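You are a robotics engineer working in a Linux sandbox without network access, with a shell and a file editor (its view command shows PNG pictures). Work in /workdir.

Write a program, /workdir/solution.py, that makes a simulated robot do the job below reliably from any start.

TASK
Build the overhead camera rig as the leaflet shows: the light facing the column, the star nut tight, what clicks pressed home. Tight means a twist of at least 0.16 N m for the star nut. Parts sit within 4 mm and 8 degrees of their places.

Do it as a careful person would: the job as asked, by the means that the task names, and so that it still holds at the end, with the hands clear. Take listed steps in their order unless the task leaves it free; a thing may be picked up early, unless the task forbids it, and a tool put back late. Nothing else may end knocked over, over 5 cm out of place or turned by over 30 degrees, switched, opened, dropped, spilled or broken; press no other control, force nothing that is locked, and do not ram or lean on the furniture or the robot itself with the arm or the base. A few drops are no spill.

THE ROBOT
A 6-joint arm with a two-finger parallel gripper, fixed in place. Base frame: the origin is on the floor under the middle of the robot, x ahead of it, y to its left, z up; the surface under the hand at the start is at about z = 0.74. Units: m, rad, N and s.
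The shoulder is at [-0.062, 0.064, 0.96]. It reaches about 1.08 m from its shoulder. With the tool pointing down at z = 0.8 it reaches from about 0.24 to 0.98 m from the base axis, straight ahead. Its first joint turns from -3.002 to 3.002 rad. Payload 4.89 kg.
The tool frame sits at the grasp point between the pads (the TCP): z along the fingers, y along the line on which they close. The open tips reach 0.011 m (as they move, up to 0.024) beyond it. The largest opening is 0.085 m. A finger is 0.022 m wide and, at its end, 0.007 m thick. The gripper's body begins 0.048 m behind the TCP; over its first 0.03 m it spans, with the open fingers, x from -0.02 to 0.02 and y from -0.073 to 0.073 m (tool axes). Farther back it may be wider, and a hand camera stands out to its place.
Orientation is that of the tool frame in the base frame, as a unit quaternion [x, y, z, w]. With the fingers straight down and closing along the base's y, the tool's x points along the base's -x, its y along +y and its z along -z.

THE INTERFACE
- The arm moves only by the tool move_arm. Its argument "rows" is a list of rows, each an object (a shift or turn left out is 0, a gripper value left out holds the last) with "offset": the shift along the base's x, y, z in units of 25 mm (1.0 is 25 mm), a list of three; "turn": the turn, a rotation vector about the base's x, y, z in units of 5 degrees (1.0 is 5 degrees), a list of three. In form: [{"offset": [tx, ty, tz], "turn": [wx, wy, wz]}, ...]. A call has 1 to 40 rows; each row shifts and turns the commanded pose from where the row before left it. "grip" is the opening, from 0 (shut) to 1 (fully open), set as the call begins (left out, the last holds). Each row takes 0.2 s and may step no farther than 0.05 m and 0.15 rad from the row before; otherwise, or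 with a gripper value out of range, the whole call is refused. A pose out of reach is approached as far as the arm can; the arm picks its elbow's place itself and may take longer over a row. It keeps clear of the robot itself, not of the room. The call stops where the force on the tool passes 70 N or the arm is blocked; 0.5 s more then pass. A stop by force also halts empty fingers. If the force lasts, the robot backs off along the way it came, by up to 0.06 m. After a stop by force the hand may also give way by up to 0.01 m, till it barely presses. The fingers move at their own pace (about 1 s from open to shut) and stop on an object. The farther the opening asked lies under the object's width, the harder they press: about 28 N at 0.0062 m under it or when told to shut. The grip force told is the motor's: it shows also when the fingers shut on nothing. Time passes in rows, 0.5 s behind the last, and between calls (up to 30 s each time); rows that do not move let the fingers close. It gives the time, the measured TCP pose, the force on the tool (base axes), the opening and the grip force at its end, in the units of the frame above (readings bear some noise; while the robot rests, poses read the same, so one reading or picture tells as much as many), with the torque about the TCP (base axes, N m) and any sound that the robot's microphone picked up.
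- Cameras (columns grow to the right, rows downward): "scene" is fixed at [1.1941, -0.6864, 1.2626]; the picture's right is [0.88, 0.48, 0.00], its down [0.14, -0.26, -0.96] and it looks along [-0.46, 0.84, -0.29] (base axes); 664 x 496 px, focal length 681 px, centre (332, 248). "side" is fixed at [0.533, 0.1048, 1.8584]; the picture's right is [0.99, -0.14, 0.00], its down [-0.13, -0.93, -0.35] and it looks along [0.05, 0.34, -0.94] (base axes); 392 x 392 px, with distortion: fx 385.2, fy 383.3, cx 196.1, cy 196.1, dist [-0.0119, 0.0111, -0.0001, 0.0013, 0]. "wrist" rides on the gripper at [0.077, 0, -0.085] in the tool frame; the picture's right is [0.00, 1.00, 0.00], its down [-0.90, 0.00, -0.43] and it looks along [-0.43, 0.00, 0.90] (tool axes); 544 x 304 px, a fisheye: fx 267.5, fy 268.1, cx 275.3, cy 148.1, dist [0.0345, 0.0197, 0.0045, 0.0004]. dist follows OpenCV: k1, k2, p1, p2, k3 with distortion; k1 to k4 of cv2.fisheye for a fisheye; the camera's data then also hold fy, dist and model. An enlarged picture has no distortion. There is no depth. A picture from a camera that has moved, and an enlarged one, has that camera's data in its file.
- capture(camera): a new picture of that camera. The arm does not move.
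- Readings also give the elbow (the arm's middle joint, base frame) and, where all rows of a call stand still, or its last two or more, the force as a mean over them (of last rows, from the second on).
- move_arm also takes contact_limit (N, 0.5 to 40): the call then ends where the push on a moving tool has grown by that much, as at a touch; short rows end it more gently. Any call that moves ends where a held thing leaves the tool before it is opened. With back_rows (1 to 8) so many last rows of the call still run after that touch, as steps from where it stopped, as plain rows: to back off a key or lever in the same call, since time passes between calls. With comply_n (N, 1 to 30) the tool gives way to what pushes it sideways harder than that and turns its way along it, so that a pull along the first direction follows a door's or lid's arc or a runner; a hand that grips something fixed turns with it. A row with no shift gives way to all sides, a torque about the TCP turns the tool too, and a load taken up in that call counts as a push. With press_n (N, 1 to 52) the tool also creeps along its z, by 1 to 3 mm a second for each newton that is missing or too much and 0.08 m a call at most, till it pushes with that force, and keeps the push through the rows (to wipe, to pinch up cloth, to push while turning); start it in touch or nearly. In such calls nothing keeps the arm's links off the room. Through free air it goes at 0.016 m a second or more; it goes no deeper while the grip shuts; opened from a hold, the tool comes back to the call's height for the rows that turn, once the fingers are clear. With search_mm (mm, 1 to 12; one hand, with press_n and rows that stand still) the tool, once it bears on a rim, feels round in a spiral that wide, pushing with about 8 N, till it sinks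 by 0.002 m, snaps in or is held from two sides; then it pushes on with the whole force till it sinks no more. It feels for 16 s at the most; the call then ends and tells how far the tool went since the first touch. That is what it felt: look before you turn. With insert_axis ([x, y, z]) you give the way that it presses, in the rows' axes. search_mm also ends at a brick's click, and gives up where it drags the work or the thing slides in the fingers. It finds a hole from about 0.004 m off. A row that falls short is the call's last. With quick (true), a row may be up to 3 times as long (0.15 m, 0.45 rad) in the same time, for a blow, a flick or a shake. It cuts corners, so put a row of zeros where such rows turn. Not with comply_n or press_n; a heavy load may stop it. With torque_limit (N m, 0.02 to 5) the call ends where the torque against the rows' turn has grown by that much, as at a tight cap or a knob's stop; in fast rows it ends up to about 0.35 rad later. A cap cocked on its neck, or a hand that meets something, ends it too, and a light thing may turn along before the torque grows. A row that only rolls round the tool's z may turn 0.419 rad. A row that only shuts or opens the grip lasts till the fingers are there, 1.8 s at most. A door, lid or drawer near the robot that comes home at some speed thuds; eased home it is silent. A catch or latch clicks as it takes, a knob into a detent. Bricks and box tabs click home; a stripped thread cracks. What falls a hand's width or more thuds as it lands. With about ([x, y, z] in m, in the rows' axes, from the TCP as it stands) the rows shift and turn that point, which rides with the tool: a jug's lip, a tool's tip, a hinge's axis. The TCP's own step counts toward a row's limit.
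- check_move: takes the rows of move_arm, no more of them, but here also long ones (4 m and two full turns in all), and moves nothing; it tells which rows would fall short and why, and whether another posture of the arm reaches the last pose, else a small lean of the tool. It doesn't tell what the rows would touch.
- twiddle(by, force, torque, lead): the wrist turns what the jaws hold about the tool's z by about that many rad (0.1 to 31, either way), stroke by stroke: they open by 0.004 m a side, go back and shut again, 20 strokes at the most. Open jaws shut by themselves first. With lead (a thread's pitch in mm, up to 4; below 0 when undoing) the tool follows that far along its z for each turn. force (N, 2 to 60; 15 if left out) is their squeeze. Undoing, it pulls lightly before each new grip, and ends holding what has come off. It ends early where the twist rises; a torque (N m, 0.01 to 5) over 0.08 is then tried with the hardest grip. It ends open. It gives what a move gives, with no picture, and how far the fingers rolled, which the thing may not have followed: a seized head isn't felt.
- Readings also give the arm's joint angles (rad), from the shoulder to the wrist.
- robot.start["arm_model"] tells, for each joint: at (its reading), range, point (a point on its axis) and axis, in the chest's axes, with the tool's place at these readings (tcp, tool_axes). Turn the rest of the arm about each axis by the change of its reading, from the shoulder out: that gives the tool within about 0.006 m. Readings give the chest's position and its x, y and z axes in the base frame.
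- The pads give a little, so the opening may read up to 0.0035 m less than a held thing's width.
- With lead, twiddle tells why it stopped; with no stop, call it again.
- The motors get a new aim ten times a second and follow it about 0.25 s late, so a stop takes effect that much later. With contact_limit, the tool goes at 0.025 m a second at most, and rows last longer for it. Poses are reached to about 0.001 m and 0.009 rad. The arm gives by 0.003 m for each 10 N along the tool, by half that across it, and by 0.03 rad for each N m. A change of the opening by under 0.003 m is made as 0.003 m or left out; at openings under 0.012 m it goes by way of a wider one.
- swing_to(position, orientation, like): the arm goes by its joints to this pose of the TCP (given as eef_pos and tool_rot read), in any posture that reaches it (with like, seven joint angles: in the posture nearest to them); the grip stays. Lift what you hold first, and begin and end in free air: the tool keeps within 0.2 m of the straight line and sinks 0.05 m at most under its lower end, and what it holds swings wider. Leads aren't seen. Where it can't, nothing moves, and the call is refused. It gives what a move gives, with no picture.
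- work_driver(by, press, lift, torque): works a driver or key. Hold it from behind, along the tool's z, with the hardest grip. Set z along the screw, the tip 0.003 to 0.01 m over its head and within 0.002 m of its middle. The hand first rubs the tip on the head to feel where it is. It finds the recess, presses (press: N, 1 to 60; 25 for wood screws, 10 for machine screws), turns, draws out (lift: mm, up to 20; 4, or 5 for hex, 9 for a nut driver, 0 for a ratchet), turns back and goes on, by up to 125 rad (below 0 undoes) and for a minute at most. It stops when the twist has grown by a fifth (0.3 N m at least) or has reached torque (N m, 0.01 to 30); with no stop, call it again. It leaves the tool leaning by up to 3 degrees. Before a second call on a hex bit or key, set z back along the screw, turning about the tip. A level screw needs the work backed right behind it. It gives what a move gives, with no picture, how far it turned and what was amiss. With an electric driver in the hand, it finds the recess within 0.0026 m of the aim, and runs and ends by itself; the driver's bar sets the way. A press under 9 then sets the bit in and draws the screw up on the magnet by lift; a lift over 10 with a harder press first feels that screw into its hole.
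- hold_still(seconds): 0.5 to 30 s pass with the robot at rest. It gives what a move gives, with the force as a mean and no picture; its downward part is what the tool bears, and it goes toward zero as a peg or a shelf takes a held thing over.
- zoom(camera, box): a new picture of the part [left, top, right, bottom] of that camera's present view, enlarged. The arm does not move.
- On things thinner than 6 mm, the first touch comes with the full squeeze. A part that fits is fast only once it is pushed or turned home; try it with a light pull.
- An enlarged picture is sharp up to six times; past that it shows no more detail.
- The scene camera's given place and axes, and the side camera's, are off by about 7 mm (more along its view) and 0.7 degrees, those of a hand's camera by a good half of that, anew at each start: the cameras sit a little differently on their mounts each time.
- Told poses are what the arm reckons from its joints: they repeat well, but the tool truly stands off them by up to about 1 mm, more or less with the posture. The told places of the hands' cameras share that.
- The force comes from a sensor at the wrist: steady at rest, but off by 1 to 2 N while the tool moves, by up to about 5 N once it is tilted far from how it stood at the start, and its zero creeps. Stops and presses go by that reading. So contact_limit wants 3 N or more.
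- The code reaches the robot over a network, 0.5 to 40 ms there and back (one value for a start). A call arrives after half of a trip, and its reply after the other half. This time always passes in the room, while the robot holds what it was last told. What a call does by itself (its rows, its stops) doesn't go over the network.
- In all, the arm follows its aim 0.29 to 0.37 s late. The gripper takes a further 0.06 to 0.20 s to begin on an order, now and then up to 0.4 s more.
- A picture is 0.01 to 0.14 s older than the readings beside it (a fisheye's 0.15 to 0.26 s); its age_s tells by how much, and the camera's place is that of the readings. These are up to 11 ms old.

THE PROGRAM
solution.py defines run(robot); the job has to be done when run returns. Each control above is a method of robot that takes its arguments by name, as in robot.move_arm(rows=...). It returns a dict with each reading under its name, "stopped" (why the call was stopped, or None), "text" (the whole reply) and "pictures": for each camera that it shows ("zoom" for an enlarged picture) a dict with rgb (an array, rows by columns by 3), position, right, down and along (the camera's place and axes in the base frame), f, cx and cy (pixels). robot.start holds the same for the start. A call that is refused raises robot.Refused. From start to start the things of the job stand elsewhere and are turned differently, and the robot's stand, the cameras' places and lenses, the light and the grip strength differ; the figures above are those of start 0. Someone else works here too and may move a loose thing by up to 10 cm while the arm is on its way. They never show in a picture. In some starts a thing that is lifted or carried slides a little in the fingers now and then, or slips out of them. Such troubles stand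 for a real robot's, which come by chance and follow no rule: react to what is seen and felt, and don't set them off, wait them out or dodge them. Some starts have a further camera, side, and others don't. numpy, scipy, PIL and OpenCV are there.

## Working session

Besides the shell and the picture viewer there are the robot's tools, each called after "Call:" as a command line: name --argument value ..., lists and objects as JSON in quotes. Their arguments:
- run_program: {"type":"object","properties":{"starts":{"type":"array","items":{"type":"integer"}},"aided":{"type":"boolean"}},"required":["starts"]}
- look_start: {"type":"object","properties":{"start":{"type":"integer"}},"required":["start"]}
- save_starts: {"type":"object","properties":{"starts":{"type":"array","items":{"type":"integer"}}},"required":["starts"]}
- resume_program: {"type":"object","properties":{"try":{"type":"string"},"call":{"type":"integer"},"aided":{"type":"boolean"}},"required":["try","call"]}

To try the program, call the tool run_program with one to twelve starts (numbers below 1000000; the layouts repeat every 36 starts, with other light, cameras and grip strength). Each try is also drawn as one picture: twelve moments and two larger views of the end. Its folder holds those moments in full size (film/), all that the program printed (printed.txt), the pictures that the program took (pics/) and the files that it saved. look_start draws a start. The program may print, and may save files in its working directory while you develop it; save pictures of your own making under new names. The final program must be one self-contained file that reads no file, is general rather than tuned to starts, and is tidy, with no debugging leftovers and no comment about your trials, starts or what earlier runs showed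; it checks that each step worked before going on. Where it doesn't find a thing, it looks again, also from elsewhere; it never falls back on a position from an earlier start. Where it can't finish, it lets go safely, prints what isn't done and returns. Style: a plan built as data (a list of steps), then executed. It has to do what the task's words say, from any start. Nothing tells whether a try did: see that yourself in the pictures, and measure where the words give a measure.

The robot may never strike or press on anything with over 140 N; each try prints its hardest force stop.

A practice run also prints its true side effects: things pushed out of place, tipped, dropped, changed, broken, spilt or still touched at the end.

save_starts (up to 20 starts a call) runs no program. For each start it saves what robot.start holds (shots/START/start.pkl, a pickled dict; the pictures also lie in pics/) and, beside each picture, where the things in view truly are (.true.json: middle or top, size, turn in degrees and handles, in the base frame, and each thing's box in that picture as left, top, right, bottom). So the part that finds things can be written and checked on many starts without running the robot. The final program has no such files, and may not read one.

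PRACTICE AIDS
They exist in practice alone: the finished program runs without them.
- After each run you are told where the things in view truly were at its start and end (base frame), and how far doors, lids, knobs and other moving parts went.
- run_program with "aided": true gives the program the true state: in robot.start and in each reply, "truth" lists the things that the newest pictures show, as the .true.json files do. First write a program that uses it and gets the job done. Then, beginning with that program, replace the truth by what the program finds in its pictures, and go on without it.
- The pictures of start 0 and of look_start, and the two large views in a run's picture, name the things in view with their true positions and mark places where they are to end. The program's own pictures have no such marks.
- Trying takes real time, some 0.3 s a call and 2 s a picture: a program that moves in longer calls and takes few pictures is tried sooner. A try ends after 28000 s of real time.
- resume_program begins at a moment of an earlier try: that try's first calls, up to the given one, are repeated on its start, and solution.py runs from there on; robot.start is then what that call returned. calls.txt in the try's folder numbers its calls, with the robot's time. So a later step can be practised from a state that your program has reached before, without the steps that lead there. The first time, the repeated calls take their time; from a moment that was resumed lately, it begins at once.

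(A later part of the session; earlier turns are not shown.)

```bash
cd /workdir; ls; ls dev; wc -l dev/[a-j]_*.py dev/head.py dev/log.py; cat dev/mk.sh; cat dev/head.py dev/a_geo.py dev/b_arm.py
```

```text
dev
mont.py
pics
runs
shots
solution.py
start0
t2.py
tl.py
a_geo.py
b_arm.py
c_shape.py
d_parts.py
e_vision.py
f_motion.py
fd2.py
fd3.py
fitdims.py
g_bench.py
h_plan.py
head.py
i_eyes.py
j_job.py
k0.py
lg.sh
lib.py
log.py
mk.sh
old_job.txt
ortho.py
q.py
rs.py
run_survey.py
sh.py
t1.py
t2.py
t3.py
t4.py
t5.py
v1.py
v2.py
x1.py
x2.py
xbase.py
xh.py
    79 dev/a_geo.py
    89 dev/b_arm.py
   166 dev/c_shape.py
   176 dev/d_parts.py
   353 dev/e_vision.py
   280 dev/f_motion.py
   168 dev/g_bench.py
   118 dev/h_plan.py
   229 dev/i_eyes.py
   413 dev/j_job.py
    11 dev/head.py
   109 dev/log.py
  2191 total
#!/bin/bash
cd /workdir; (cat dev/head.py dev/[a-j]_*.py; for f in "$@"; do echo "import time,pickle"; cat $f; done) > solution.py; python3 -c "import ast;ast.parse(open('solution.py').read())"; wc -l solution.py
"""Builds the overhead camera rig: finds each part with the hand camera, seats it, and checks that it sits."""
import re
from collections import namedtuple
from copy import copy
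from functools import cache, cached_property

import cv2
import numpy as np
from scipy.spatial.transform import Rotation


# ---------------------------------------------------------------- geometry

MM = 0.001
X, Y, Z = np.eye(3)


def unit(v):
    v = np.asarray(v, float)
    return v / (np.linalg.norm(v, axis=-1, keepdims=True) + 1e-12)


def pose(rot=None, at=(0, 0, 0)):
    """4x4 transform(s) from rotation matrices and positions."""
    rot, at = np.eye(3) if rot is None else np.asarray(rot), np.asarray(at, float)
    T = np.zeros(np.broadcast_shapes(rot.shape[:-2], at.shape[:-1]) + (4, 4))
    T[..., :3, :3], T[..., :3, 3], T[..., 3, 3] = rot, at, 1
    return T


def spin(axis, angle):
    """Rotation matrix (or matrices) about an axis."""
    vec = np.asarray(angle, float)[..., None] * np.asarray(axis, float)
    size = np.linalg.norm(vec, axis=-1)[..., None, None]
    cross = np.cross(np.eye(3), vec[..., None, :])
    return np.eye(3) + np.sinc(size / np.pi) * cross + np.sinc(size / 2 / np.pi) ** 2 / 2 * cross @ cross


def turned(axis, degrees):
    return pose(spin(axis, np.radians(degrees)))


def shifted(T, offset):
    T = np.array(T)
    T[..., :3, 3] += offset
    return T


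def inv(T):
    rot = np.swapaxes(T[..., :3, :3], -1, -2)
    return pose(rot, -np.einsum('...ij,...j->...i', rot, T[..., :3, 3]))


def carry(T, points):
    """Points (n, 3) through one transform, or through a stack of them."""
    return points @ np.swapaxes(T[..., :3, :3], -1, -2) + T[..., None, :3, 3]


def rotvec(rot):
    return Rotation.from_matrix(rot).as_rotvec()


def nudged(T, step):
    """T moved by a small step (shift, turn) given in its own axes."""
    return T @ pose(Rotation.from_rotvec(step[3:]).as_matrix(), step[:3])


def apart(A, B):
    """Distance and angle between two poses."""
    return np.linalg.norm(A[:3, 3] - B[:3, 3]), np.linalg.norm(rotvec(A[:3, :3] @ B[:3, :3].T))


def frame(z, x_hint):
    """Rotation with the given z axis and its x axis as near the hint as it can be."""
    z = unit(z)
    x = unit(x_hint - z * np.sum(z * x_hint, axis=-1, keepdims=True))
    return np.stack(np.broadcast_arrays(x, np.cross(z, x), z), axis=-1)


def grid(xs, ys, zs):
    return np.stack(np.meshgrid(xs, ys, zs), axis=-1).reshape(-1, 3)


def ramp(values, low, high):
    return np.clip((values - low) / (high - low), 0, 1)


def angle_between(a, b):
    return np.arccos(np.clip(np.sum(unit(a) * unit(b), axis=-1), -1, 1))

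# ---------------------------------------------------------------- the arm

UPPER_ARM, FOREARM, WRIST_SIDE, WRIST_STEP, HAND_LENGTH = 0.425, 0.392, 0.134, 0.100, 0.242
TOOL_AT_ZERO = np.array([[-1., 0, 0], [0, 0, 1], [0, 1, 0]])
FULL_OPENING = 0.085


def tip_reach(opening):
    """How far the finger tips stand beyond the TCP at an opening."""
    return 0.024 - 0.05715 + np.sqrt(0.05715 ** 2 - np.maximum(np.asarray(opening) / 2 - 0.0062, 0) ** 2)


def finger_balls(opening):
    """The fingers and their links as balls (x, y, z, radius) in the tool frame."""
    half, tip = opening / 2 / MM, tip_reach(opening) / MM
    balls = [(x, half + 3.5, tip - z, 3.5) for x in (-8, 0, 8) for z in (3, 9, 16, 24, 32)]
    balls += [(x, half + 9.5, tip - z, 4.5) for x in (-3.5, 3.5) for z in (10, 17, 25, 33)]
    balls += [(x, half + y, tip - z, 8) for x in (-7, 7) for y, z in ((9, 44), (25, 51))]
    knee, hip = np.array([half + 25, tip - 51]), np.array([55 + half * 0.28, -65 - half * 0.55])
    balls += [(x, *(knee + (hip - knee) * t), 9) for x in (-10, 10) for t in (0.35, 0.7, 1)]
    balls += [(x, 13 + (half - 4) * t, -78 + (tip + 34) * t, 8) for x in (-11, 11) for t in (0.4, 0.7)]
    balls = np.array(balls) * MM
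    return np.vstack([balls, balls * (1, -1, 1, 1)])


HAND_BALLS = MM * np.array(
    [(0, y, -66, 17) for y in (-14, 0, 14)] + [(0, y, -87, 22) for y in (-40, -20, 0, 20, 40)]
    + [(0, 0, z, 41) for z in range(-125, -200, -20)] + [(0, 0, z, 52) for z in range(-210, -280, -20)]
    + [(-42, 0, z, 20) for z in (-98, -112)] + [(83, 0, -102, 23), (58, 0, -117, 12)])
FOREARM_BALLS, OUTER_BALLS = slice(9), [20, 24, 25, 27, 33, 34, 35]  # among the arm's balls; the latter may fold onto the former


class Arm:
    """Closed-form kinematics of the six joints."""

    def __init__(self, start):
        model = start['arm_model']
        self.base = np.add(start['chest position'], model['point'][0])
        self.low, self.high = np.delete(model['range'], 2, axis=0).T

    def links(self, q):
        """Tool pose, and the elbow, the two wrist points and the sideways axis."""
        q = np.asarray(q)
        heading, bend = spin(Z, q[..., 0]), q[..., 1] + q[..., 2]
        ahead, side = heading[..., 0], heading[..., 1]
        elbow = self.base + UPPER_ARM * (np.sin(q[..., 1:2]) * ahead + np.cos(q[..., 1:2]) * Z)
        wrist = elbow + FOREARM * (np.sin(bend)[..., None] * ahead + np.cos(bend)[..., None] * Z)
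        pitched = heading @ spin(Y, bend - q[..., 3])
        centre = wrist + WRIST_SIDE * side + WRIST_STEP * pitched[..., 0]
        rot = pitched @ spin(X, -q[..., 4]) @ spin(Y, q[..., 5]) @ TOOL_AT_ZERO
        return pose(rot, centre + HAND_LENGTH * rot[..., 2]), elbow, wrist, centre, side

    def tool(self, q):
        return self.links(q)[0]

    def joints(self, T, flip):
        """Joint angles for tool poses with the wrist on one side (flip = 1 or -1); NaN out of reach."""
        w = T[..., :3, 3] - HAND_LENGTH * T[..., :3, 2] - self.base
        radius = np.hypot(w[..., 0], w[..., 1])
        with np.errstate(invalid='ignore'):
            q0 = np.arctan2(w[..., 1], w[..., 0]) - np.arcsin(WRIST_SIDE / radius)
            M = spin(Z, -np.nan_to_num(q0)) @ T[..., :3, :3] @ TOOL_AT_ZERO.T
            q4 = flip * np.arccos(np.clip(M[..., 1, 1], -1, 1))
            pitch = np.arctan2(-flip * M[..., 0, 1], -flip * M[..., 2, 1])
            q5 = np.arctan2(-flip * M[..., 1, 0], flip * M[..., 1, 2])
            out = np.sqrt(radius ** 2 - WRIST_SIDE ** 2) - WRIST_STEP * np.cos(pitch)
            up = w[..., 2] + WRIST_STEP * np.sin(pitch)
            q2 = np.arccos((out ** 2 + up ** 2 - UPPER_ARM ** 2 - FOREARM ** 2) / (2 * UPPER_ARM * FOREARM))
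            q1 = np.arctan2(out, up) - np.arctan2(FOREARM * np.sin(q2), UPPER_ARM + FOREARM * np.cos(q2))
            q3 = (q1 + q2 - pitch - self.low[3] + 0.1) % (2 * np.pi) + self.low[3] - 0.1
        return np.stack([q0, q1, q2, q3, q4, q5], axis=-1)

    def slack(self, q):
        """How far a posture is from joint ends and from singular postures (rad); negative if it cannot be used."""
        ends = np.minimum(q - self.low, self.high - q).min(axis=-1) - 0.03
        straight = np.minimum(q[..., 2] - 0.25, np.abs(np.sin(q[..., 4])) - 0.25)
        return np.nan_to_num(np.minimum(ends, straight), nan=-1)

    def balls(self, q):
        """Balls (..., n, 4) that cover the forearm, the wrist and the hand's body."""
        T, elbow, wrist, centre, side = self.links(q)
        corner = wrist + WRIST_SIDE * side
        chain = [(elbow + (wrist - elbow) * t, 0.07 - 0.012 * t) for t in np.linspace(0, 1, 9)]
        chain += [(wrist + side * s, 0.058) for s in (-0.035, 0.035, 0.07, 0.1)]
        chain += [(corner + (centre - corner) * t, 0.055) for t in (-0.3, 0.1, 0.45, 0.75)]
        centres = np.concatenate([np.stack([c for c, _ in chain], axis=-2), carry(T, HAND_BALLS[:, :3])], axis=-2)
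        radii = np.r_[[r for _, r in chain], HAND_BALLS[:, 3]]
        return np.concatenate([centres, np.broadcast_to(radii[:, None], centres.shape[:-1] + (1,))], axis=-1)
```

```bash
cd /workdir; cat dev/c_shape.py dev/d_parts.py
```

```text
# ---------------------------------------------------------------- shapes

class Solids:
    """Boxes and upright cylinders, each with its own pose, for distances and lines of sight."""

    def __init__(self, poses=(), halves=(), rounds=()):
        self.poses, self.halves = np.reshape(poses, (-1, 4, 4)), np.reshape(halves, (-1, 3))
        self.rounds = np.asarray(rounds, bool)

    @staticmethod
    def box(low, high):
        low, high = np.asarray(low, float), np.asarray(high, float)
        return Solids(pose(None, (low + high) / 2), (high - low) / 2, [False])

    def __add__(self, other):
        return Solids(*(np.concatenate([getattr(self, k), getattr(other, k)]) for k in ('poses', 'halves', 'rounds')))

    def at(self, T):
        return Solids(T @ self.poses, self.halves, self.rounds)

    def grown(self, margin):
        return Solids(self.poses, self.halves + margin, self.rounds)

    def distance(self, points, reach=0.1):
        """Signed distance of points (..., 3) to the nearest solid, capped at reach."""
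        flat = points.reshape(-1, 3)
        nearest = np.full(len(flat), reach)
        low, high = flat.min(axis=0) - reach, flat.max(axis=0) + reach
        for T, half, is_round in zip(self.poses, self.halves, self.rounds):
            span = np.abs(T[:3, :3]) @ half
            if (T[:3, 3] - span > high).any() or (T[:3, 3] + span < low).any():
                continue
            x, y, z = np.abs(T[:3, :3].T @ flat.T - (T[:3, 3] @ T[:3, :3])[:, None])
            a, c = (np.hypot(x, y) if is_round else x) - half[0], z - half[2]
            b = np.full_like(a, -1) if is_round else y - half[1]
            outside = np.sqrt(np.maximum(a, 0) ** 2 + np.maximum(b, 0) ** 2 + np.maximum(c, 0) ** 2)
            np.minimum(nearest, outside + np.minimum(np.maximum(np.maximum(a, b), c), 0), out=nearest)
        return nearest.reshape(points.shape[:-1])

    def between(self, point, radius, eyes):
        """The solids that may stand between a ball and any of the eyes."""
        if not len(self.poses):
            return self
        sights = np.linspace(point, eyes, 20).reshape(-1, 3)
        outside = np.maximum(np.abs(carry(inv(self.poses), sights)) - self.halves[:, None], 0)
        near = np.linalg.norm(outside, axis=-1).min(axis=1) < radius
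        return Solids(self.poses[near], self.halves[near], self.rounds[near])

    def hide(self, points, eye):
        """Which points (n, 3) are hidden from the eye."""
        if not len(self.poses) or not len(points):
            return np.zeros(len(points), bool)
        back = inv(self.poses)
        start = carry(back, points)
        ray = carry(back, eye[None]) - start
        ray[np.abs(ray) < 1e-9] = 1e-9
        a, b = (-self.halves[:, None] - start) / ray, (self.halves[:, None] - start) / ray
        enter, leave = np.minimum(a, b).max(axis=-1), np.maximum(a, b).min(axis=-1)
        if self.rounds.any():
            s, r = start[self.rounds, :, :2], ray[self.rounds, :, :2]
            rr = (r * r).sum(axis=-1)
            middle = -(s * r).sum(axis=-1) / rr
            square = middle ** 2 - ((s * s).sum(axis=-1) - self.halves[self.rounds, :1] ** 2) / rr
            chord = np.where(square > 0, np.sqrt(np.abs(square)), -1)
            enter[self.rounds] = np.maximum(enter[self.rounds], middle - chord)
            leave[self.rounds] = np.minimum(leave[self.rounds], middle + chord)
        return (np.maximum(enter, 0) < np.minimum(leave, 1)).any(axis=0)


def oblong(length, width, radius=0):
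    """Outline of a rectangle, as a function of how far it is drawn in."""
    corners = np.array([(1, 1), (-1, 1), (-1, -1), (1, -1)])
    if not radius:
        return lambda inset: corners * (np.array([length, width]) / 2 - inset)
    a = np.radians(np.arange(4)[:, None] * 90 + np.linspace(0, 90, 5)).ravel()
    centres = np.repeat(corners * (np.array([length, width]) / 2 - radius), 5, axis=0)
    return lambda inset: centres + max(radius - inset, 0.01) * np.c_[np.cos(a), np.sin(a)]


def disc(diameter, lobe=0):
    """Outline of a circle or, with lobes, of a six-pointed star knob."""
    a = np.linspace(0, 2 * np.pi, 72 if lobe else 40, endpoint=False)
    return lambda inset: (diameter / 2 - inset + lobe * (np.cos(6 * a) - 1))[:, None] * np.c_[np.cos(a), np.sin(a)]


def rail(length, inner, outer, degrees):
    """Outline of a bar that lies beside the middle, turned about it; only its inner face is drawn in."""
    half, rot = length / 2, spin(Z, np.radians(degrees))[:2, :2]
    return lambda inset: np.array([(half, outer), (-half, outer), (-half, inner + inset), (half, inner + inset)]) @ rot.T


def straight(bottom, top, bevel_bottom=0, bevel_top=0):
    """Profile [(inset, z)] of a straight piece with bevelled ends."""
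    return ([(bevel_bottom, bottom)] if bevel_bottom else []) + [(0, bottom + abs(bevel_bottom))] \
        + [(0, top - abs(bevel_top))] + ([(bevel_top, top)] if bevel_top else [])


def rounded(bottom, top, radius):
    """Profile of a piece with rounded ends."""
    arc = [(radius * (1 - np.sin(a)), radius * (1 - np.cos(a))) for a in np.linspace(0, np.pi / 2, 5)]
    return [(i, bottom + z) for i, z in arc] + [(i, top - z) for i, z in arc[::-1]]


def sweep(outline, profile, at):
    """An outline drawn along a profile, both in mm: its rings of corners and the normals of its faces."""
    rings = MM * np.array([np.c_[outline(inset) + at, np.full(len(outline(0)), z)] for inset, z in profile])
    along = np.roll(rings, -1, axis=1) - rings
    return rings, unit(np.cross(along[:-1] + along[1:], rings[1:] - rings[:-1]))


def ring_edges(rings, below, above, lift, bright=0):
    """Edges as rows of: both ends, both faces' normals, a step into free air, the bright side if known."""
    fields = np.broadcast_arrays(rings, np.roll(rings, -1, axis=1), below, above, lift, bright)
    return np.stack(fields, axis=2).reshape(-1, 6, 3)


class Piece:
    """A solid piece of one colour."""
    gap = Solids()

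    def __init__(self, colour, outline, profile, at=(0, 0)):
        self.colour = colour
        self.rings, self.faces = rings, faces = sweep(outline, profile, at)
        cap = np.broadcast_to(Z, faces[:1].shape)
        below, above, beside = np.concatenate([-cap, faces]), np.concatenate([faces, cap]), np.roll(faces, 1, axis=1)
        upright = np.stack([rings[:-1], rings[1:], beside, faces, unit(beside + faces) * MM, 0 * faces], axis=2)
        self.edges = np.concatenate([ring_edges(rings, below, above, unit(below + above) * MM), upright.reshape(-1, 6, 3)])
        low, high = rings.min(axis=(0, 1)), rings.max(axis=(0, 1))
        radii = np.linalg.norm(outline(0), axis=1) * MM
        is_round = len(radii) > 20
        half = np.r_[[radii.max()] * 2, (high - low)[2] / 2] if is_round else (high - low) / 2
        self.solid = Solids(pose(None, (low + high) / 2), half, [is_round])
        self.core = Solids(self.solid.poses, half - 0.2 * MM - is_round * np.ptp(radii) * (X + Y), [is_round])
        cut = max(inset for inset, _ in profile) * MM
        self.core.halves -= 0.45 * cut * np.array([1, 1, 0.3])

    def triangles(self):
        """The surface as triangles (n, 3, 3) that turn anticlockwise seen from outside."""
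        ends = self.rings[[0, -1]].mean(axis=1, keepdims=True) + 0 * self.rings[:1]
        here = np.concatenate([ends[:1], self.rings, ends[1:]])
        onward = np.roll(here, -1, axis=1)
        halves = [(here[:-1], onward[:-1], onward[1:]), (here[:-1], onward[1:], here[1:])]
        return np.concatenate([np.stack(corners, axis=2).reshape(-1, 3, 3) for corners in halves])


class Mouth:
    """The rim of a hole that opens upward (way = 1) or downward (way = -1) at height z."""
    colour = None

    def __init__(self, outline, z, bevel=0, at=(0, 0), way=1):
        profile = [(0, z - way * (bevel + 1)), (0, z - way * bevel)] + ([(-bevel, z)] if bevel else [])
        rings, faces = sweep(outline, profile, at)
        faces = np.concatenate([-way * faces, np.broadcast_to(way * Z, faces[:1].shape)])
        self.edges = ring_edges(rings[1:], faces[:-1], faces[1:], Z * ((z + way) * MM - rings[1:, :, 2:]))
        self.gap = Solids(pose(None, rings[-1].mean(axis=0)), np.ptp(rings[-1], axis=0) / 2 + Z * MM, [len(rings[0]) > 20])


class Line:
    """A bright line drawn on a level face."""
    colour, gap = None, Solids()

    def __init__(self, outline, z, width, at=(0, 0)):
        rings, outward = sweep(outline, [(0, z), (0, z + 1)], at)
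        rings = sweep(outline, [(-width / 2, z), (width / 2, z)], at)[0]
        self.edges = ring_edges(rings, Z, Z, Z * MM, np.concatenate([-outward, outward]))

# ---------------------------------------------------------------- the parts

COLOURS = BLACK, SLATE, METAL, WHITE, RED, BLUE, YELLOW, PINE, TEAK = range(1, 10)
UPRIGHT, INVERTED = np.eye(3), spin(X, np.pi)
ON_FRONT, ON_BACK, ON_SIDE = spin(Y, -np.pi / 2), spin(Y, np.pi / 2), spin(X, np.pi / 2)


def sphere_points(count):
    z = 1 - (2 * np.arange(count) + 1) / count
    turn = np.arange(count) * np.pi * (3 - np.sqrt(5))
    return np.c_[np.sqrt(1 - z * z) * np.cos(turn), np.sqrt(1 - z * z) * np.sin(turn), z]


def spread(weights, count):
    """Indices of `count` items, picked evenly by weight."""
    total = np.cumsum(weights)
    return np.searchsorted(total, (np.arange(count) + 0.5) / count * total[-1])


class Part:
    """A thing's shape in its own frame, z up as assembled.

    turns: how many equal turns about z leave it the same; rests: the ways it can lie;
    holds: (middle in mm, closing axis, width in mm) of the places where the pads may take it, the best first;
    reversible: it looks the same either way up; squash: for a soft part, how far (mm) the pads press it in.
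    """
    DIRECTIONS = sphere_points(400)
    SKETCH_EDGES, SKETCH_SKIN = 48, 24

    def __init__(self, name, pieces, turns=1, rests=(UPRIGHT,), holds=(), spacing=1.5, reversible=False, squash=0):
        self.name, self.turns, self.rests, self.holds = name, turns, rests, holds
        self.reversible, self.squash = reversible, squash * MM
        self.symmetries = pose(spin(Z, np.arange(turns) * 2 * np.pi / turns))
        bodies = [piece for piece in pieces if piece.colour]
        self.solids = sum((piece.solid for piece in bodies), Solids())
        self.core = sum((piece.core for piece in bodies), Solids())
        self.corners = np.concatenate([piece.rings.reshape(-1, 3) for piece in bodies])
        self.centre = (self.corners.min(axis=0) + self.corners.max(axis=0)) / 2
        self.radius = np.linalg.norm(self.corners - self.centre, axis=1).max()
        self._sample_edges(np.concatenate([piece.edges for piece in pieces]), spacing * MM)
        self._sample_skin(bodies, sum((piece.gap for piece in pieces), Solids()))
        self.hull = np.concatenate([self.skin[::6], self.corners[::1 + len(self.corners) // 100]])
        self.sketched = np.zeros(len(self.DIRECTIONS), bool)
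        self.sketch_points = np.zeros((len(self.DIRECTIONS), 2 * self.SKETCH_EDGES + self.SKETCH_SKIN, 3), np.float32)
        self.sketch_colours = np.zeros((len(self.DIRECTIONS), self.SKETCH_SKIN), int)

    def _sample_edges(self, edges, spacing):
        lengths = np.linalg.norm(edges[:, 1] - edges[:, 0], axis=1)
        total = np.cumsum(lengths)
        along = np.arange(spacing / 2, total[-1], spacing)
        which = np.searchsorted(total, along)
        start, end, self.left, self.right, self.lift, self.bright = edges[which].transpose(1, 0, 2)
        self.tangents = unit(end - start)
        self.points = end - self.tangents * (total[which] - along)[:, None]
        self.creased = ((self.left * self.right).sum(axis=1) < 0.87) | self.bright.any(axis=1)

    def _sample_skin(self, bodies, gaps):
        meshes = [piece.triangles() for piece in bodies]
        colours = np.repeat([piece.colour for piece in bodies], [len(mesh) for mesh in meshes])
        mesh = np.concatenate(meshes)
        areas = np.cross(mesh[:, 1] - mesh[:, 0], mesh[:, 2] - mesh[:, 0])
        which = spread(np.linalg.norm(areas, axis=1), 600)
        points = np.einsum('ni,nij->nj', np.random.default_rng(0).dirichlet([1, 1, 1], len(which)), mesh[which])
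        normals = unit(areas[which])
        bare = (self.core.distance(points + normals * MM) > 0) & (gaps.distance(points) > 0)
        self.skin, self.normals, self.colours = points[bare], normals[bare], colours[which][bare]

    def seen_edges(self, eye):
        """Indices of the edge points that show from the eye, and which of them lie on the outline."""
        sight = eye - self.points
        left, right = (sight * self.left).sum(axis=1) > 0, (sight * self.right).sum(axis=1) > 0
        seen = np.flatnonzero((left != right) | (left & self.creased))
        seen = seen[~self.core.hide(self.points[seen] + self.lift[seen] / 2, eye)]
        return seen, (left != right)[seen] | self.bright[seen].any(axis=1)

    def seen_skin(self, eye):
        """Indices of the surface points that show from the eye, and how squarely they face it."""
        facing = (unit(eye - self.skin) * self.normals).sum(axis=1)
        seen = np.flatnonzero(facing > 0.05)
        seen = seen[~self.core.hide(self.skin[seen] + self.normals[seen] * MM, eye)]
        return seen, facing[seen]

    def sketches(self, eyes):
        """For each eye: edge points, the same moved along their edges, surface points; and the latter's colours."""
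        nearest = (unit(eyes - self.centre) @ self.DIRECTIONS.T).argmax(axis=1)
        for k in np.unique(nearest[~self.sketched[nearest]]):
            eye = self.centre + self.DIRECTIONS[k] * max(0.35, 2 * self.radius)
            seen, outline = self.seen_edges(eye)
            length = np.linalg.norm(np.cross(self.tangents[seen], self.DIRECTIONS[k]), axis=1)
            edges = seen[spread(length * np.where(outline, 1, 0.4), self.SKETCH_EDGES)]
            seen, facing = self.seen_skin(eye)
            skin = seen[spread(facing, self.SKETCH_SKIN)]
            self.sketch_points[k] = np.r_[self.points[edges], self.points[edges] + self.tangents[edges] * MM, self.skin[skin]]
            self.sketch_colours[k], self.sketched[k] = self.colours[skin], True
        return self.sketch_points[nearest], self.sketch_colours[nearest]

    def laid(self, rot, foot):
        """Poses with these rotations whose middle is over `foot` and whose lowest point is level with it."""
        at = foot - rot @ self.centre
        at[..., 2] = foot[..., 2] - (rot[..., 2, :] @ self.hull.T).min(axis=-1)
        return pose(rot, at)

    def middle(self, T):
        return carry(T, self.centre[None])[..., 0, :]

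    def righted(self, T):
        """For a part that is the same either way up, the pose in which it is upright."""
        return T @ pose(INVERTED, self.centre - INVERTED @ self.centre) if self.reversible and T[2, 2] < 0 else T

    def aligned(self, T, other):
        """Of the poses in which the part looks as at T, the one turned most like the other pose."""
        if self.turns == ROUND:
            return pose(frame(T[:3, 2], other[:3, 0]), T[:3, 3])
        equals = T @ self.symmetries
        return equals[(equals[:, :3, 0] @ other[:3, 0]).argmax()]

    def differ(self, A, B):
        """How far two poses are apart in place and in turn, the part's symmetry allowed for."""
        turn = Rotation.from_matrix(A[:3, :3].T @ B[:3, :3] @ self.symmetries[:, :3, :3]).magnitude().min()
        return np.linalg.norm(self.middle(A) - self.middle(B)), angle_between(A[:3, 2], B[:3, 2]) if self.turns == ROUND else turn


def socket(colour, outline, hole, bottom, top, bevel, at):
    return [Piece(colour, outline, straight(bottom, top, 0, 0.5), at), Mouth(hole, top, bevel, at)]


ROUND, TABLE_HEIGHT = 24, 0.74
TABLE = Part('table', [Piece(TEAK, oblong(970, 340), straight(-2, 0), (0, -150))], spacing=6)
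COLUMN_BOARD = Part('column board', [Piece(PINE, oblong(250, 240), straight(0, 8, 0, 0.5))]
                    + socket(PINE, oblong(35, 35), oblong(25, 25), 8, 16, 0, (-50, 80))
                    + socket(PINE, oblong(35, 35), oblong(25, 25), 8, 16, 0, (50, 80)), spacing=3)
CAMERA_BOARD = Part('camera board', [Piece(PINE, oblong(240, 240), straight(0, 8, 0, 0.5))]
                    + socket(PINE, disc(44), disc(34), 8, 16, 0, (-63, 79))
                    + socket(PINE, oblong(27, 27), oblong(17, 17), 8, 16, 0, (66, 79)), spacing=3)
STAND = Part('stand', [Piece(SLATE, oblong(260, 180), straight(0, 18, 0.6, 0.6)), Line(oblong(95.5, 71.5), 18, 1.7, (25, 0))]
             + socket(BLACK, oblong(36.8, 36.8), oblong(22.7, 22.7), 18, 44, 2, (-95, 0))
             + socket(BLACK, oblong(28.8, 28.8), oblong(14.7, 14.7), 18, 34, 2, (95, 55)),
             holds=[(at, axis, width) for at, width in (((-95, 0, 35), 36.8), ((95, 55, 29), 28.8)) for axis in (X, Y)], spacing=2)
BLACK_COLUMN = Part('black column', [Piece(BLACK, oblong(22, 22), straight(0, 95)),
                                     Piece(METAL, oblong(15, 15), straight(95, 116, 0, 2))],
                    4, (UPRIGHT, ON_SIDE), [(76 * Z, X, 22), (58 * Z, X, 22)])
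SILVER_COLUMN = Part('silver column', [Piece(METAL, oblong(22, 22), straight(0, 65)), Mouth(oblong(15.7, 15.7), 0, 2, way=-1),
                                       Piece(METAL, oblong(15, 15), straight(65, 85, 0, 2)),
                                       Piece(METAL, disc(5.7), straight(85, 100, 0, 1))],
                     4, (UPRIGHT, ON_SIDE), [(48 * Z, X, 22), (34 * Z, X, 22)])
BOOM = Part('boom', [Piece(RED, oblong(32, 32), straight(0, 19.6)), Mouth(oblong(15.8, 15.8), 20),
                     Piece(RED, oblong(70, 24), straight(0, 13.6), (-51, 0)),
                     Piece(RED, oblong(72, 24), straight(0, 13.6), (52, 0)),
                     Piece(METAL, disc(10), straight(14, 54, 0, 1.2), (-66, 0)),
                     Piece(METAL, disc(8), straight(14, 27, 0, 1.2), (57, 0)),
                     Piece(RED, disc(68), straight(0, 13.6), (120, 0)), Mouth(disc(32.4), 14, 2.5, (120, 0)),
                     Piece(RED, oblong(24, 4), straight(14, 22), (120, 25)),
                     Piece(RED, oblong(24, 4), straight(14, 22), (120, -25))],
            1, (UPRIGHT, ON_SIDE, ON_SIDE.T, INVERTED), [(10 * Z, Y, 32), (16.5 * Z, X, 32), ((33, 0, 7), Y, 24)], spacing=2)
NUT = Part('star nut', [Piece(BLACK, disc(34, lobe=1.15), straight(7.4, 20, 0, 1.5)), Piece(BLACK, disc(18), straight(0, 7.4)),
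                        Mouth(disc(6.3), 20), Mouth(disc(6), 0, 1, way=-1)],
           6, (UPRIGHT, INVERTED, spin(X, 0.8)), [(14 * Z, Y, 33), (10 * Z, Z, 20)], spacing=1)
WEIGHT = Part('counterweight', [Piece(METAL, disc(48), straight(0, 28, 1, 1)), Mouth(disc(10.6), 28, 2),
                                Mouth(disc(10.6), 0, 2, way=-1)],
              ROUND, (UPRIGHT, ON_SIDE), [(15 * Z, X, 47.5), (14 * Z, Z, 28)], reversible=True)
CAMERA = Part('camera', [Piece(BLACK, oblong(53.7, 43.7, 2.7), rounded(24.5, 58.5, 2.7)), Piece(BLACK, disc(31.7), straight(0, 24.5, 1.5))]
              + [Piece(BLACK, rail(44, 15.4, 20, degrees), straight(58.5, 63.5, 0, 2)) for degrees in (0, 180)]
              + [Piece(BLACK, rail(24, 21.4, 25, degrees), straight(58.5, 63.5, 0, 2)) for degrees in (90, 270)],
              2, (UPRIGHT, ON_SIDE, ON_FRONT, INVERTED), [(43 * Z, X, 54), (45 * Z, Y, 44), (31.5 * Z, Z, 60)])
BATTERY = Part('battery', [Piece(YELLOW, oblong(42, 30), straight(0, 22, 0, 1))],
               2, (UPRIGHT, ON_SIDE, ON_FRONT), [(14 * Z, Y, 30), (14 * Z, X, 42), (11 * Z, Z, 22)], spacing=1, reversible=True)
MICROPHONE = Part('microphone', [Piece(METAL, disc(22), straight(0, 40, 0.6, 0.6)), Piece(BLACK, disc(16), straight(40, 60, 0, 2)),
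                                 Mouth(disc(8.3), 0, 2, way=-1)],
                  ROUND, (ON_SIDE, UPRIGHT, INVERTED), [(27 * Z, X, 22), (20 * Z, X, 22), (30 * Z, Z, 60)], spacing=1)
WINDSCREEN = Part('windscreen', [Piece(BLUE, disc(36), [(0, 0), (0, 30), (7.3, 40.5)]), Mouth(disc(16.6), 0, 2, way=-1)],
                  ROUND, (UPRIGHT, ON_SIDE, INVERTED), [(19 * Z, X, 36), (20 * Z, Z, 40)], squash=10)
LIGHT = Part('light', [Piece(WHITE, oblong(20, 56, 3), rounded(45, 85, 3)), Piece(BLACK, oblong(14, 14), straight(0, 45))],
             1, (ON_FRONT, UPRIGHT, ON_SIDE, INVERTED, ON_BACK), [(65 * Z, X, 20), (65 * Z, Y, 56), (31 * Z, Y, 14), (31 * Z, X, 14)])
BOARDS = [COLUMN_BOARD, CAMERA_BOARD]
LOOSE = [BOOM, WINDSCREEN, BATTERY, LIGHT, CAMERA, BLACK_COLUMN, WEIGHT, MICROPHONE, NUT, SILVER_COLUMN]
```

```bash
cd /workdir; cat dev/f_motion.py
```

```text
# ---------------------------------------------------------------- moving

class Setback(Exception):
    """Something did not work as planned; the step may be tried again."""


Load = namedtuple('Load', 'part grip width')  # a part in the fingers, its pose in the tool frame, the opening that holds it


def finger_gap(tools, opening, world):
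    balls = finger_balls(opening)
    return (world.distance(carry(tools, balls[:, :3]), 0.05) - balls[:, 3]).min(axis=-1)


def arm_gap(arm, q, world):
    """How far the arm and the hand's body keep from the world and the hand from the forearm, less a margin."""
    balls = arm.balls(q)
    gap = (world.distance(balls[..., :3], 0.11) - balls[..., 3]).min(axis=-1) - 4 * MM
    hand, forearm = balls[..., OUTER_BALLS, None, :], balls[..., None, FOREARM_BALLS, :]
    own = np.linalg.norm(hand[..., :3] - forearm[..., :3], axis=-1) - hand[..., 3] - forearm[..., 3]
    return np.minimum(gap, own.min(axis=(-1, -2)) - 16 * MM)


class Hand:
    """The robot's latest readings and its moves."""

    def __init__(self, robot):
        self.robot, self.arm, self.rng = robot, Arm(robot.start), np.random.default_rng(1)
        self.load, self.clicks, self.pops, self.refused = None, 0, 0, []
        self.note(robot.start)
        self.eye, self.idle = Eye(robot.start['pictures']['wrist'], self.tool), self.wrench

    def note(self, reply):
        self.tool = pose(Rotation.from_quat(reply['tool_rot']).as_matrix(), reply['eef_pos'])
        self.q, self.width = np.delete(reply['joint angles'], 2), reply['width']
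        self.wrench = np.array([reply.get('mean force', reply['wrist_force']), reply['ft_torque']])
        self.squeeze, self.stopped = reply['gripper_force'], reply.get('stopped')
        self.listen(reply)

    def listen(self, reply):
        """Counts the joints heard letting go (pops), and those heard going home less these (clicks)."""
        heard = ' '.join(re.findall(r'heard: (.*)', reply.get('text', '')))
        self.pops += heard.count('pop')
        self.clicks += heard.count('snap') + heard.count('click') - heard.count('pop')

    @property
    def pull(self):
        return (self.idle - self.wrench)[0, 2]

    @property
    def twist(self):
        return (self.idle - self.wrench)[1] @ self.tool[:3, 2]

    def holds_load(self):
        return self.squeeze > 2 and self.width > self.load.width / 2

    def require_load(self):
        if not self.holds_load():
            raise Setback(f'the {self.load.part.name} has left the fingers')

    def call(self, control, **arguments):
        reply = getattr(self.robot, control)(**arguments)
        self.note(reply)
        if 'mean force' in reply and self.squeeze < 2:
            self.idle = self.wrench

    def rest(self, seconds=0.5):
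        self.call('hold_still', seconds=seconds)

    def grip(self, opening):
        self.call('move_arm', rows=[{}], grip=float(np.clip(opening / FULL_OPENING, 0, 1)))

    def follow(self, tools, **options):
        """Takes the tool through these poses, one row each."""
        before = np.concatenate([self.tool[None], tools[:-1]])
        shifts, turns = (tools - before)[:, :3, 3], rotvec(tools[:, :3, :3] @ before[:, :3, :3].transpose(0, 2, 1))
        self.call('move_arm', rows=[{'offset': (shift / 0.025).tolist(), 'turn': (np.degrees(turn) / 5).tolist()}
                                    for shift, turn in zip(shifts, turns)], **options)

    def slide(self, goal, speed=0.1, **options):
        """Takes the tool straight to a pose."""
        shift, turn = goal[:3, 3] - self.tool[:3, 3], rotvec(goal[:3, :3] @ self.tool[:3, :3].T)
        count = int(np.clip(np.ceil(max(np.linalg.norm(shift) / (0.2 * speed), np.linalg.norm(turn) / 0.08)), 1, 40))
        shares = np.arange(1, count + 1) / count
        self.follow(pose(spin(turn, shares) @ self.tool[:3, :3], self.tool[:3, 3] + shares[:, None] * shift), **options)

    def withdraw(self, distance):
        self.slide(shifted(self.tool, -distance * self.tool[:3, 2]), 0.06)

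    def spread(self, world):
        """Opens the fingers as far as there is room."""
        openings = np.linspace(self.width, FULL_OPENING, 6)
        gaps = np.array([finger_gap(self.tool, opening, world) for opening in openings])
        self.grip(openings[np.minimum.accumulate(gaps) >= min(gaps[0], 3 * MM)][-1])

    def roll(self, angle, pace=0.13, advance=0, **options):
        """Turns the tool about its own axis, by `pace` a row, while it advances along it."""
        shares = np.linspace(0, 1, int(np.clip(np.ceil(abs(angle) / pace), 1, 40)) + 1)[1:]
        self.follow(self.tool @ pose(spin(Z, shares * angle), np.outer(shares, advance * Z)), **options)

    def bear(self, way, force, rows=4, **options):
        self.call('move_arm', rows=[{}] * rows, press_n=float(force), insert_axis=way.tolist(), **options)

    def push(self, way, most, enough):
        """Presses along a way, harder and harder, until that is enough or the tool slides on; then eases off."""
        for force in np.append(np.arange(6, most - 1, 4), most):
            before = self.tool[:3, 3]
            self.bear(way, force)
            if enough() or (force > 16 and (self.tool[:3, 3] - before) @ way > 4 * MM):
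                break
        self.bear(way, 1, rows=8)

    def tug(self, limit):
        """Pulls upward with up to this force: True if what the fingers hold stays, False if it comes along."""
        start = self.tool[2, 3]
        for _ in range(24):
            self.follow(np.array([shifted(self.tool, MM * Z)] * 3))
            if self.pull > limit:
                self.bear(-Z, 1, rows=8)
                return True
            if self.tool[2, 3] - start > 3 * MM:
                break
        return False

    def settle_at(self, goal):
        """Brings the tool to a nearby pose, closely."""
        for _ in range(2):
            distance, angle = apart(self.tool, goal)
            if distance > 0.5 * MM or angle > 0.006:
                self.slide(goal, 0.04)

    def gap(self, q, world):
        """The least free distance of arm, fingers and load in each posture."""
        tools = self.arm.tool(q)
        gap = np.minimum(arm_gap(self.arm, q, world), finger_gap(tools, self.width, world))
        if self.load:
            hull, forearm = carry(tools @ self.load.grip, self.load.part.hull), self.arm.balls(q)[..., None, FOREARM_BALLS, :]
            own = np.linalg.norm(hull[..., ::8, None, :] - forearm[..., :3], axis=-1) - forearm[..., 3]
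            gap = np.minimum(gap, np.minimum(world.distance(hull, 0.05).min(axis=-1), own.min(axis=(-1, -2))))
        return gap

    def effort(self, q):
        return np.abs(q - self.q) @ (1, 1, 1, 0.6, 0.6, 0.35)

    def path_cost(self, path, world, table):
        """The cost of a way through these postures; infinite if it comes too near anything."""
        legs = [np.linspace(a, b, 3 + int(np.abs(b - a) @ (40, 40, 30, 20, 15, 8))) for a, b in zip(path, path[1:])]
        for leg in legs:
            if any(np.abs(leg[[0, -1]] - ends).max() < 0.2 for ends in self.refused):
                return np.inf
            track = self.arm.tool(leg)[:, :3, 3]
            stray = np.linalg.norm(track - np.linspace(track[0], track[-1], len(track)), axis=1).max()
            if stray > 0.16 or track[:, 2].min() < track[[0, -1], 2].min() - 0.035:
                return np.inf
        q = np.concatenate(legs)
        track, gap = self.arm.tool(q)[:, :3, 3], self.gap(q, world)
        travel = np.r_[0, np.cumsum(np.linalg.norm(np.diff(track, axis=0), axis=1))]
        needed = np.minimum(gap[0] + 0.15 * travel, gap[-1] + 0.15 * (travel[-1] - travel)) - 3 * MM
        if (gap < np.minimum(needed, 0.02)).any():
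            return np.inf
        overhang = np.maximum(-0.28 - carry(inv(table), track)[:, 1], 0).max() if self.load else 0
        return np.abs(np.diff(path, axis=0)).max(axis=1).sum() + 0.7 * len(legs) + 3 * travel[-1] + 20 * overhang

    def route(self, goal, world, table):
        """Postures that lead to the goal through free air, or None."""
        best, found = (self.path_cost([self.q, goal], world, table), [goal]), 0
        if best[0] < np.inf and not self.load:
            return best[1]
        for attempt in range(400):
            shares = [(0.5,), (0,), (1,), (0, 1), (0.15, 0.85), (0, 0.5, 1)][attempt % 6]
            wildness = min(attempt / 150, 1)
            aside = table[:3, :3] @ self.rng.uniform((-0.1 * wildness, -0.08 - 0.15 * wildness, 0), (0.1 * wildness, 0.02, 0.1 + 0.15 * wildness))
            q = self.q + np.array(shares)[:, None] * (goal - self.q)
            q[:, 3:] += self.rng.normal(size=(len(q), 3)) * 0.4 * wildness * (attempt % 12 >= 6)
            tools = self.arm.tool(q)
            ends = self.tool[:3, 3] + np.array(shares)[:, None] * (self.arm.tool(goal)[:3, 3] - self.tool[:3, 3])
            vias = self.arm.joints(pose(tools[:, :3, :3], ends + aside), np.sign(q[:, 4]))
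            if (self.arm.slack(vias) < 0).any():
                continue
            cost = self.path_cost([self.q, *vias, goal], world, table)
            best, found = min(best, (cost, [*vias, goal]), key=lambda option: option[0]), found + (cost < np.inf)
            if found >= 6 or (found and attempt > 60):
                break
        return best[1] if best[0] < np.inf else None

    def way_out(self, q, world):
        """A posture with more room, a short straight way from q; None if q has room or there is none."""
        T, gap = self.arm.tool(q), self.gap(q, world)
        if gap > 0.012:
            return None
        lengths, ways = np.linspace(0.005, 0.06, 12), np.r_[sphere_points(120)[:70], [Z, -T[:3, 2]]]
        options = self.arm.joints(pose(T[:3, :3], T[:3, 3] + ways[:, None] * lengths[:, None]), np.sign(q[4]))
        usable = (self.arm.slack(options) > 0) & (np.abs(options - q).max(axis=-1) < 0.6)
        gaps = np.where(usable, self.gap(np.where(usable[..., None], options, q), world), -1)
        worth = np.where(np.minimum.accumulate(gaps, axis=1) > gap - 0.5 * MM, np.minimum(gaps, 0.02) - 0.08 * lengths, -1)
        return options.reshape(-1, 6)[worth.argmax()] if worth.max() > gap else None

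    def travel(self, goal, world, table):
        """Goes to a posture through free air, feeling its way out of and into tight places; False if there is no way."""
        exit, entry = self.way_out(self.q, world), self.way_out(goal, world)
        if exit is not None:
            self.feel_to(self.arm.tool(exit))
        for _ in range(6):
            path = self.route(goal if entry is None else entry, world, table)
            if path is None:
                break
            if all(self.swing(q) for q in path):
                if entry is not None:
                    self.feel_to(self.arm.tool(goal))
                return True
        return False

    def feel_to(self, goal, limit=8):
        """Slides to a pose; on meeting something, backs off a little."""
        start = self.tool
        self.slide(goal, 0.025, contact_limit=limit)
        if self.stopped:
            reason = self.stopped
            self.slide(shifted(self.tool, 0.5 * (start - self.tool)[:3, 3]), 0.04)
            raise Setback(f'the hand was stopped: {reason}')

    def swing(self, q):
        """Goes to a posture by the joints; False if the robot will not, or ends elsewhere."""
        T = self.arm.tool(q)
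        try:
            self.call('swing_to', position=T[:3, 3].tolist(), like=np.insert(q, 2, 0).tolist(),
                      orientation=Rotation.from_matrix(T[:3, :3]).as_quat().tolist())
        except self.robot.Refused:
            self.refused.append([self.q, q])
            return False
        if self.stopped:
            raise Setback(f'the arm was stopped on its way: {self.stopped}')
        return np.abs(self.q - q).max() < 0.15

    def postures(self, tools):
        """Both wrist postures for each tool pose that can be used: the poses' indices and the joint angles."""
        q = np.concatenate([self.arm.joints(tools, flip) for flip in (1, -1)])
        usable = np.flatnonzero(self.arm.slack(q) > 0)
        return usable % len(tools), q[usable]

    def snap(self, points):
        """An enlarged picture of these points from where the hand is."""
        lens = self.eye.lens
        spots = pixels(lens, carry(inv(nudged(self.tool @ self.eye.mount, self.eye.error)), points))
        size = np.array(lens['rgb'].shape[1::-1])
        low, high = np.clip([spots.min(axis=0), spots.max(axis=0)], 0, size)
        half = np.clip((high - low).max() / 2 + 8, 55, size[1] / 2)
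        middle = np.clip((low + high) / 2, half, size - half)
        reply = self.robot.zoom(camera='wrist', box=[int(v) for v in np.r_[middle - half, middle + half]])
        self.listen(reply)
        return View(reply['pictures']['zoom'], self.eye, self.width)

    def look(self, points, distance, world, table, hiders, elevations=(35, 50, 65), unlike=()):
        """Goes where the camera sees these points, from a side unlike the given views', and takes a picture."""
        target = points.mean(axis=0)
        up, around = np.radians(np.meshgrid(elevations, np.arange(0, 360, 20))).reshape(2, -1)
        sides = np.c_[np.cos(up) * np.cos(around), np.cos(up) * np.sin(around), np.sin(up)]
        eyes = np.concatenate([target + sides * distance * far for far in (1, 1.35)])
        hiders = hiders.between(target, 0.1 + np.ptp(points, axis=0).max(), eyes)
        cost = np.array([8 * hiders.hide(points, eye).mean() for eye in eyes]) + np.repeat([0, 1.0], len(sides))
        for view in unlike:
            cost += 6 * ramp(angle_between(eyes - target, view.camera[:3, 3] - target), 0.3 + 0.09 / distance, 0.2)
        aims = (spin(Z, np.radians(np.arange(0, 360, 20)))[:, None] @ spin(X, np.array([-0.15, 0.1]))).reshape(-1, 3, 3)
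        cameras = pose(frame(target - eyes, X + 0.01 * Y)[:, None] @ aims, eyes[:, None]).reshape(-1, 4, 4)
        which, q = self.postures(cameras @ inv(self.eye.mount))
        seen = carry(inv(cameras[which]), points)
        right, down = np.abs(seen[..., 0]) / seen[..., 2], seen[..., 1] / seen[..., 2]
        lost = (np.abs(down) > 0.55) | (right > 0.6) | ((down > 0.14) & (right > self.width * 3.5 - 0.03))
        cost = cost[which // len(aims)] + 8 * lost.mean(axis=1) + self.effort(q) + 2 * ramp(self.arm.slack(q), 0.15, 0)
        order, tries = np.argsort(cost), 0
        for chunk in np.array_split(order, 1 + len(order) // 150):
            for k in chunk[self.gap(q[chunk], world) > 0.018][:3] if len(chunk) else ():
                if self.travel(q[k], world, table):
                    self.rest()
                    return self.snap(points)
                tries += 1
            if tries > 5:
                break
        return None
```

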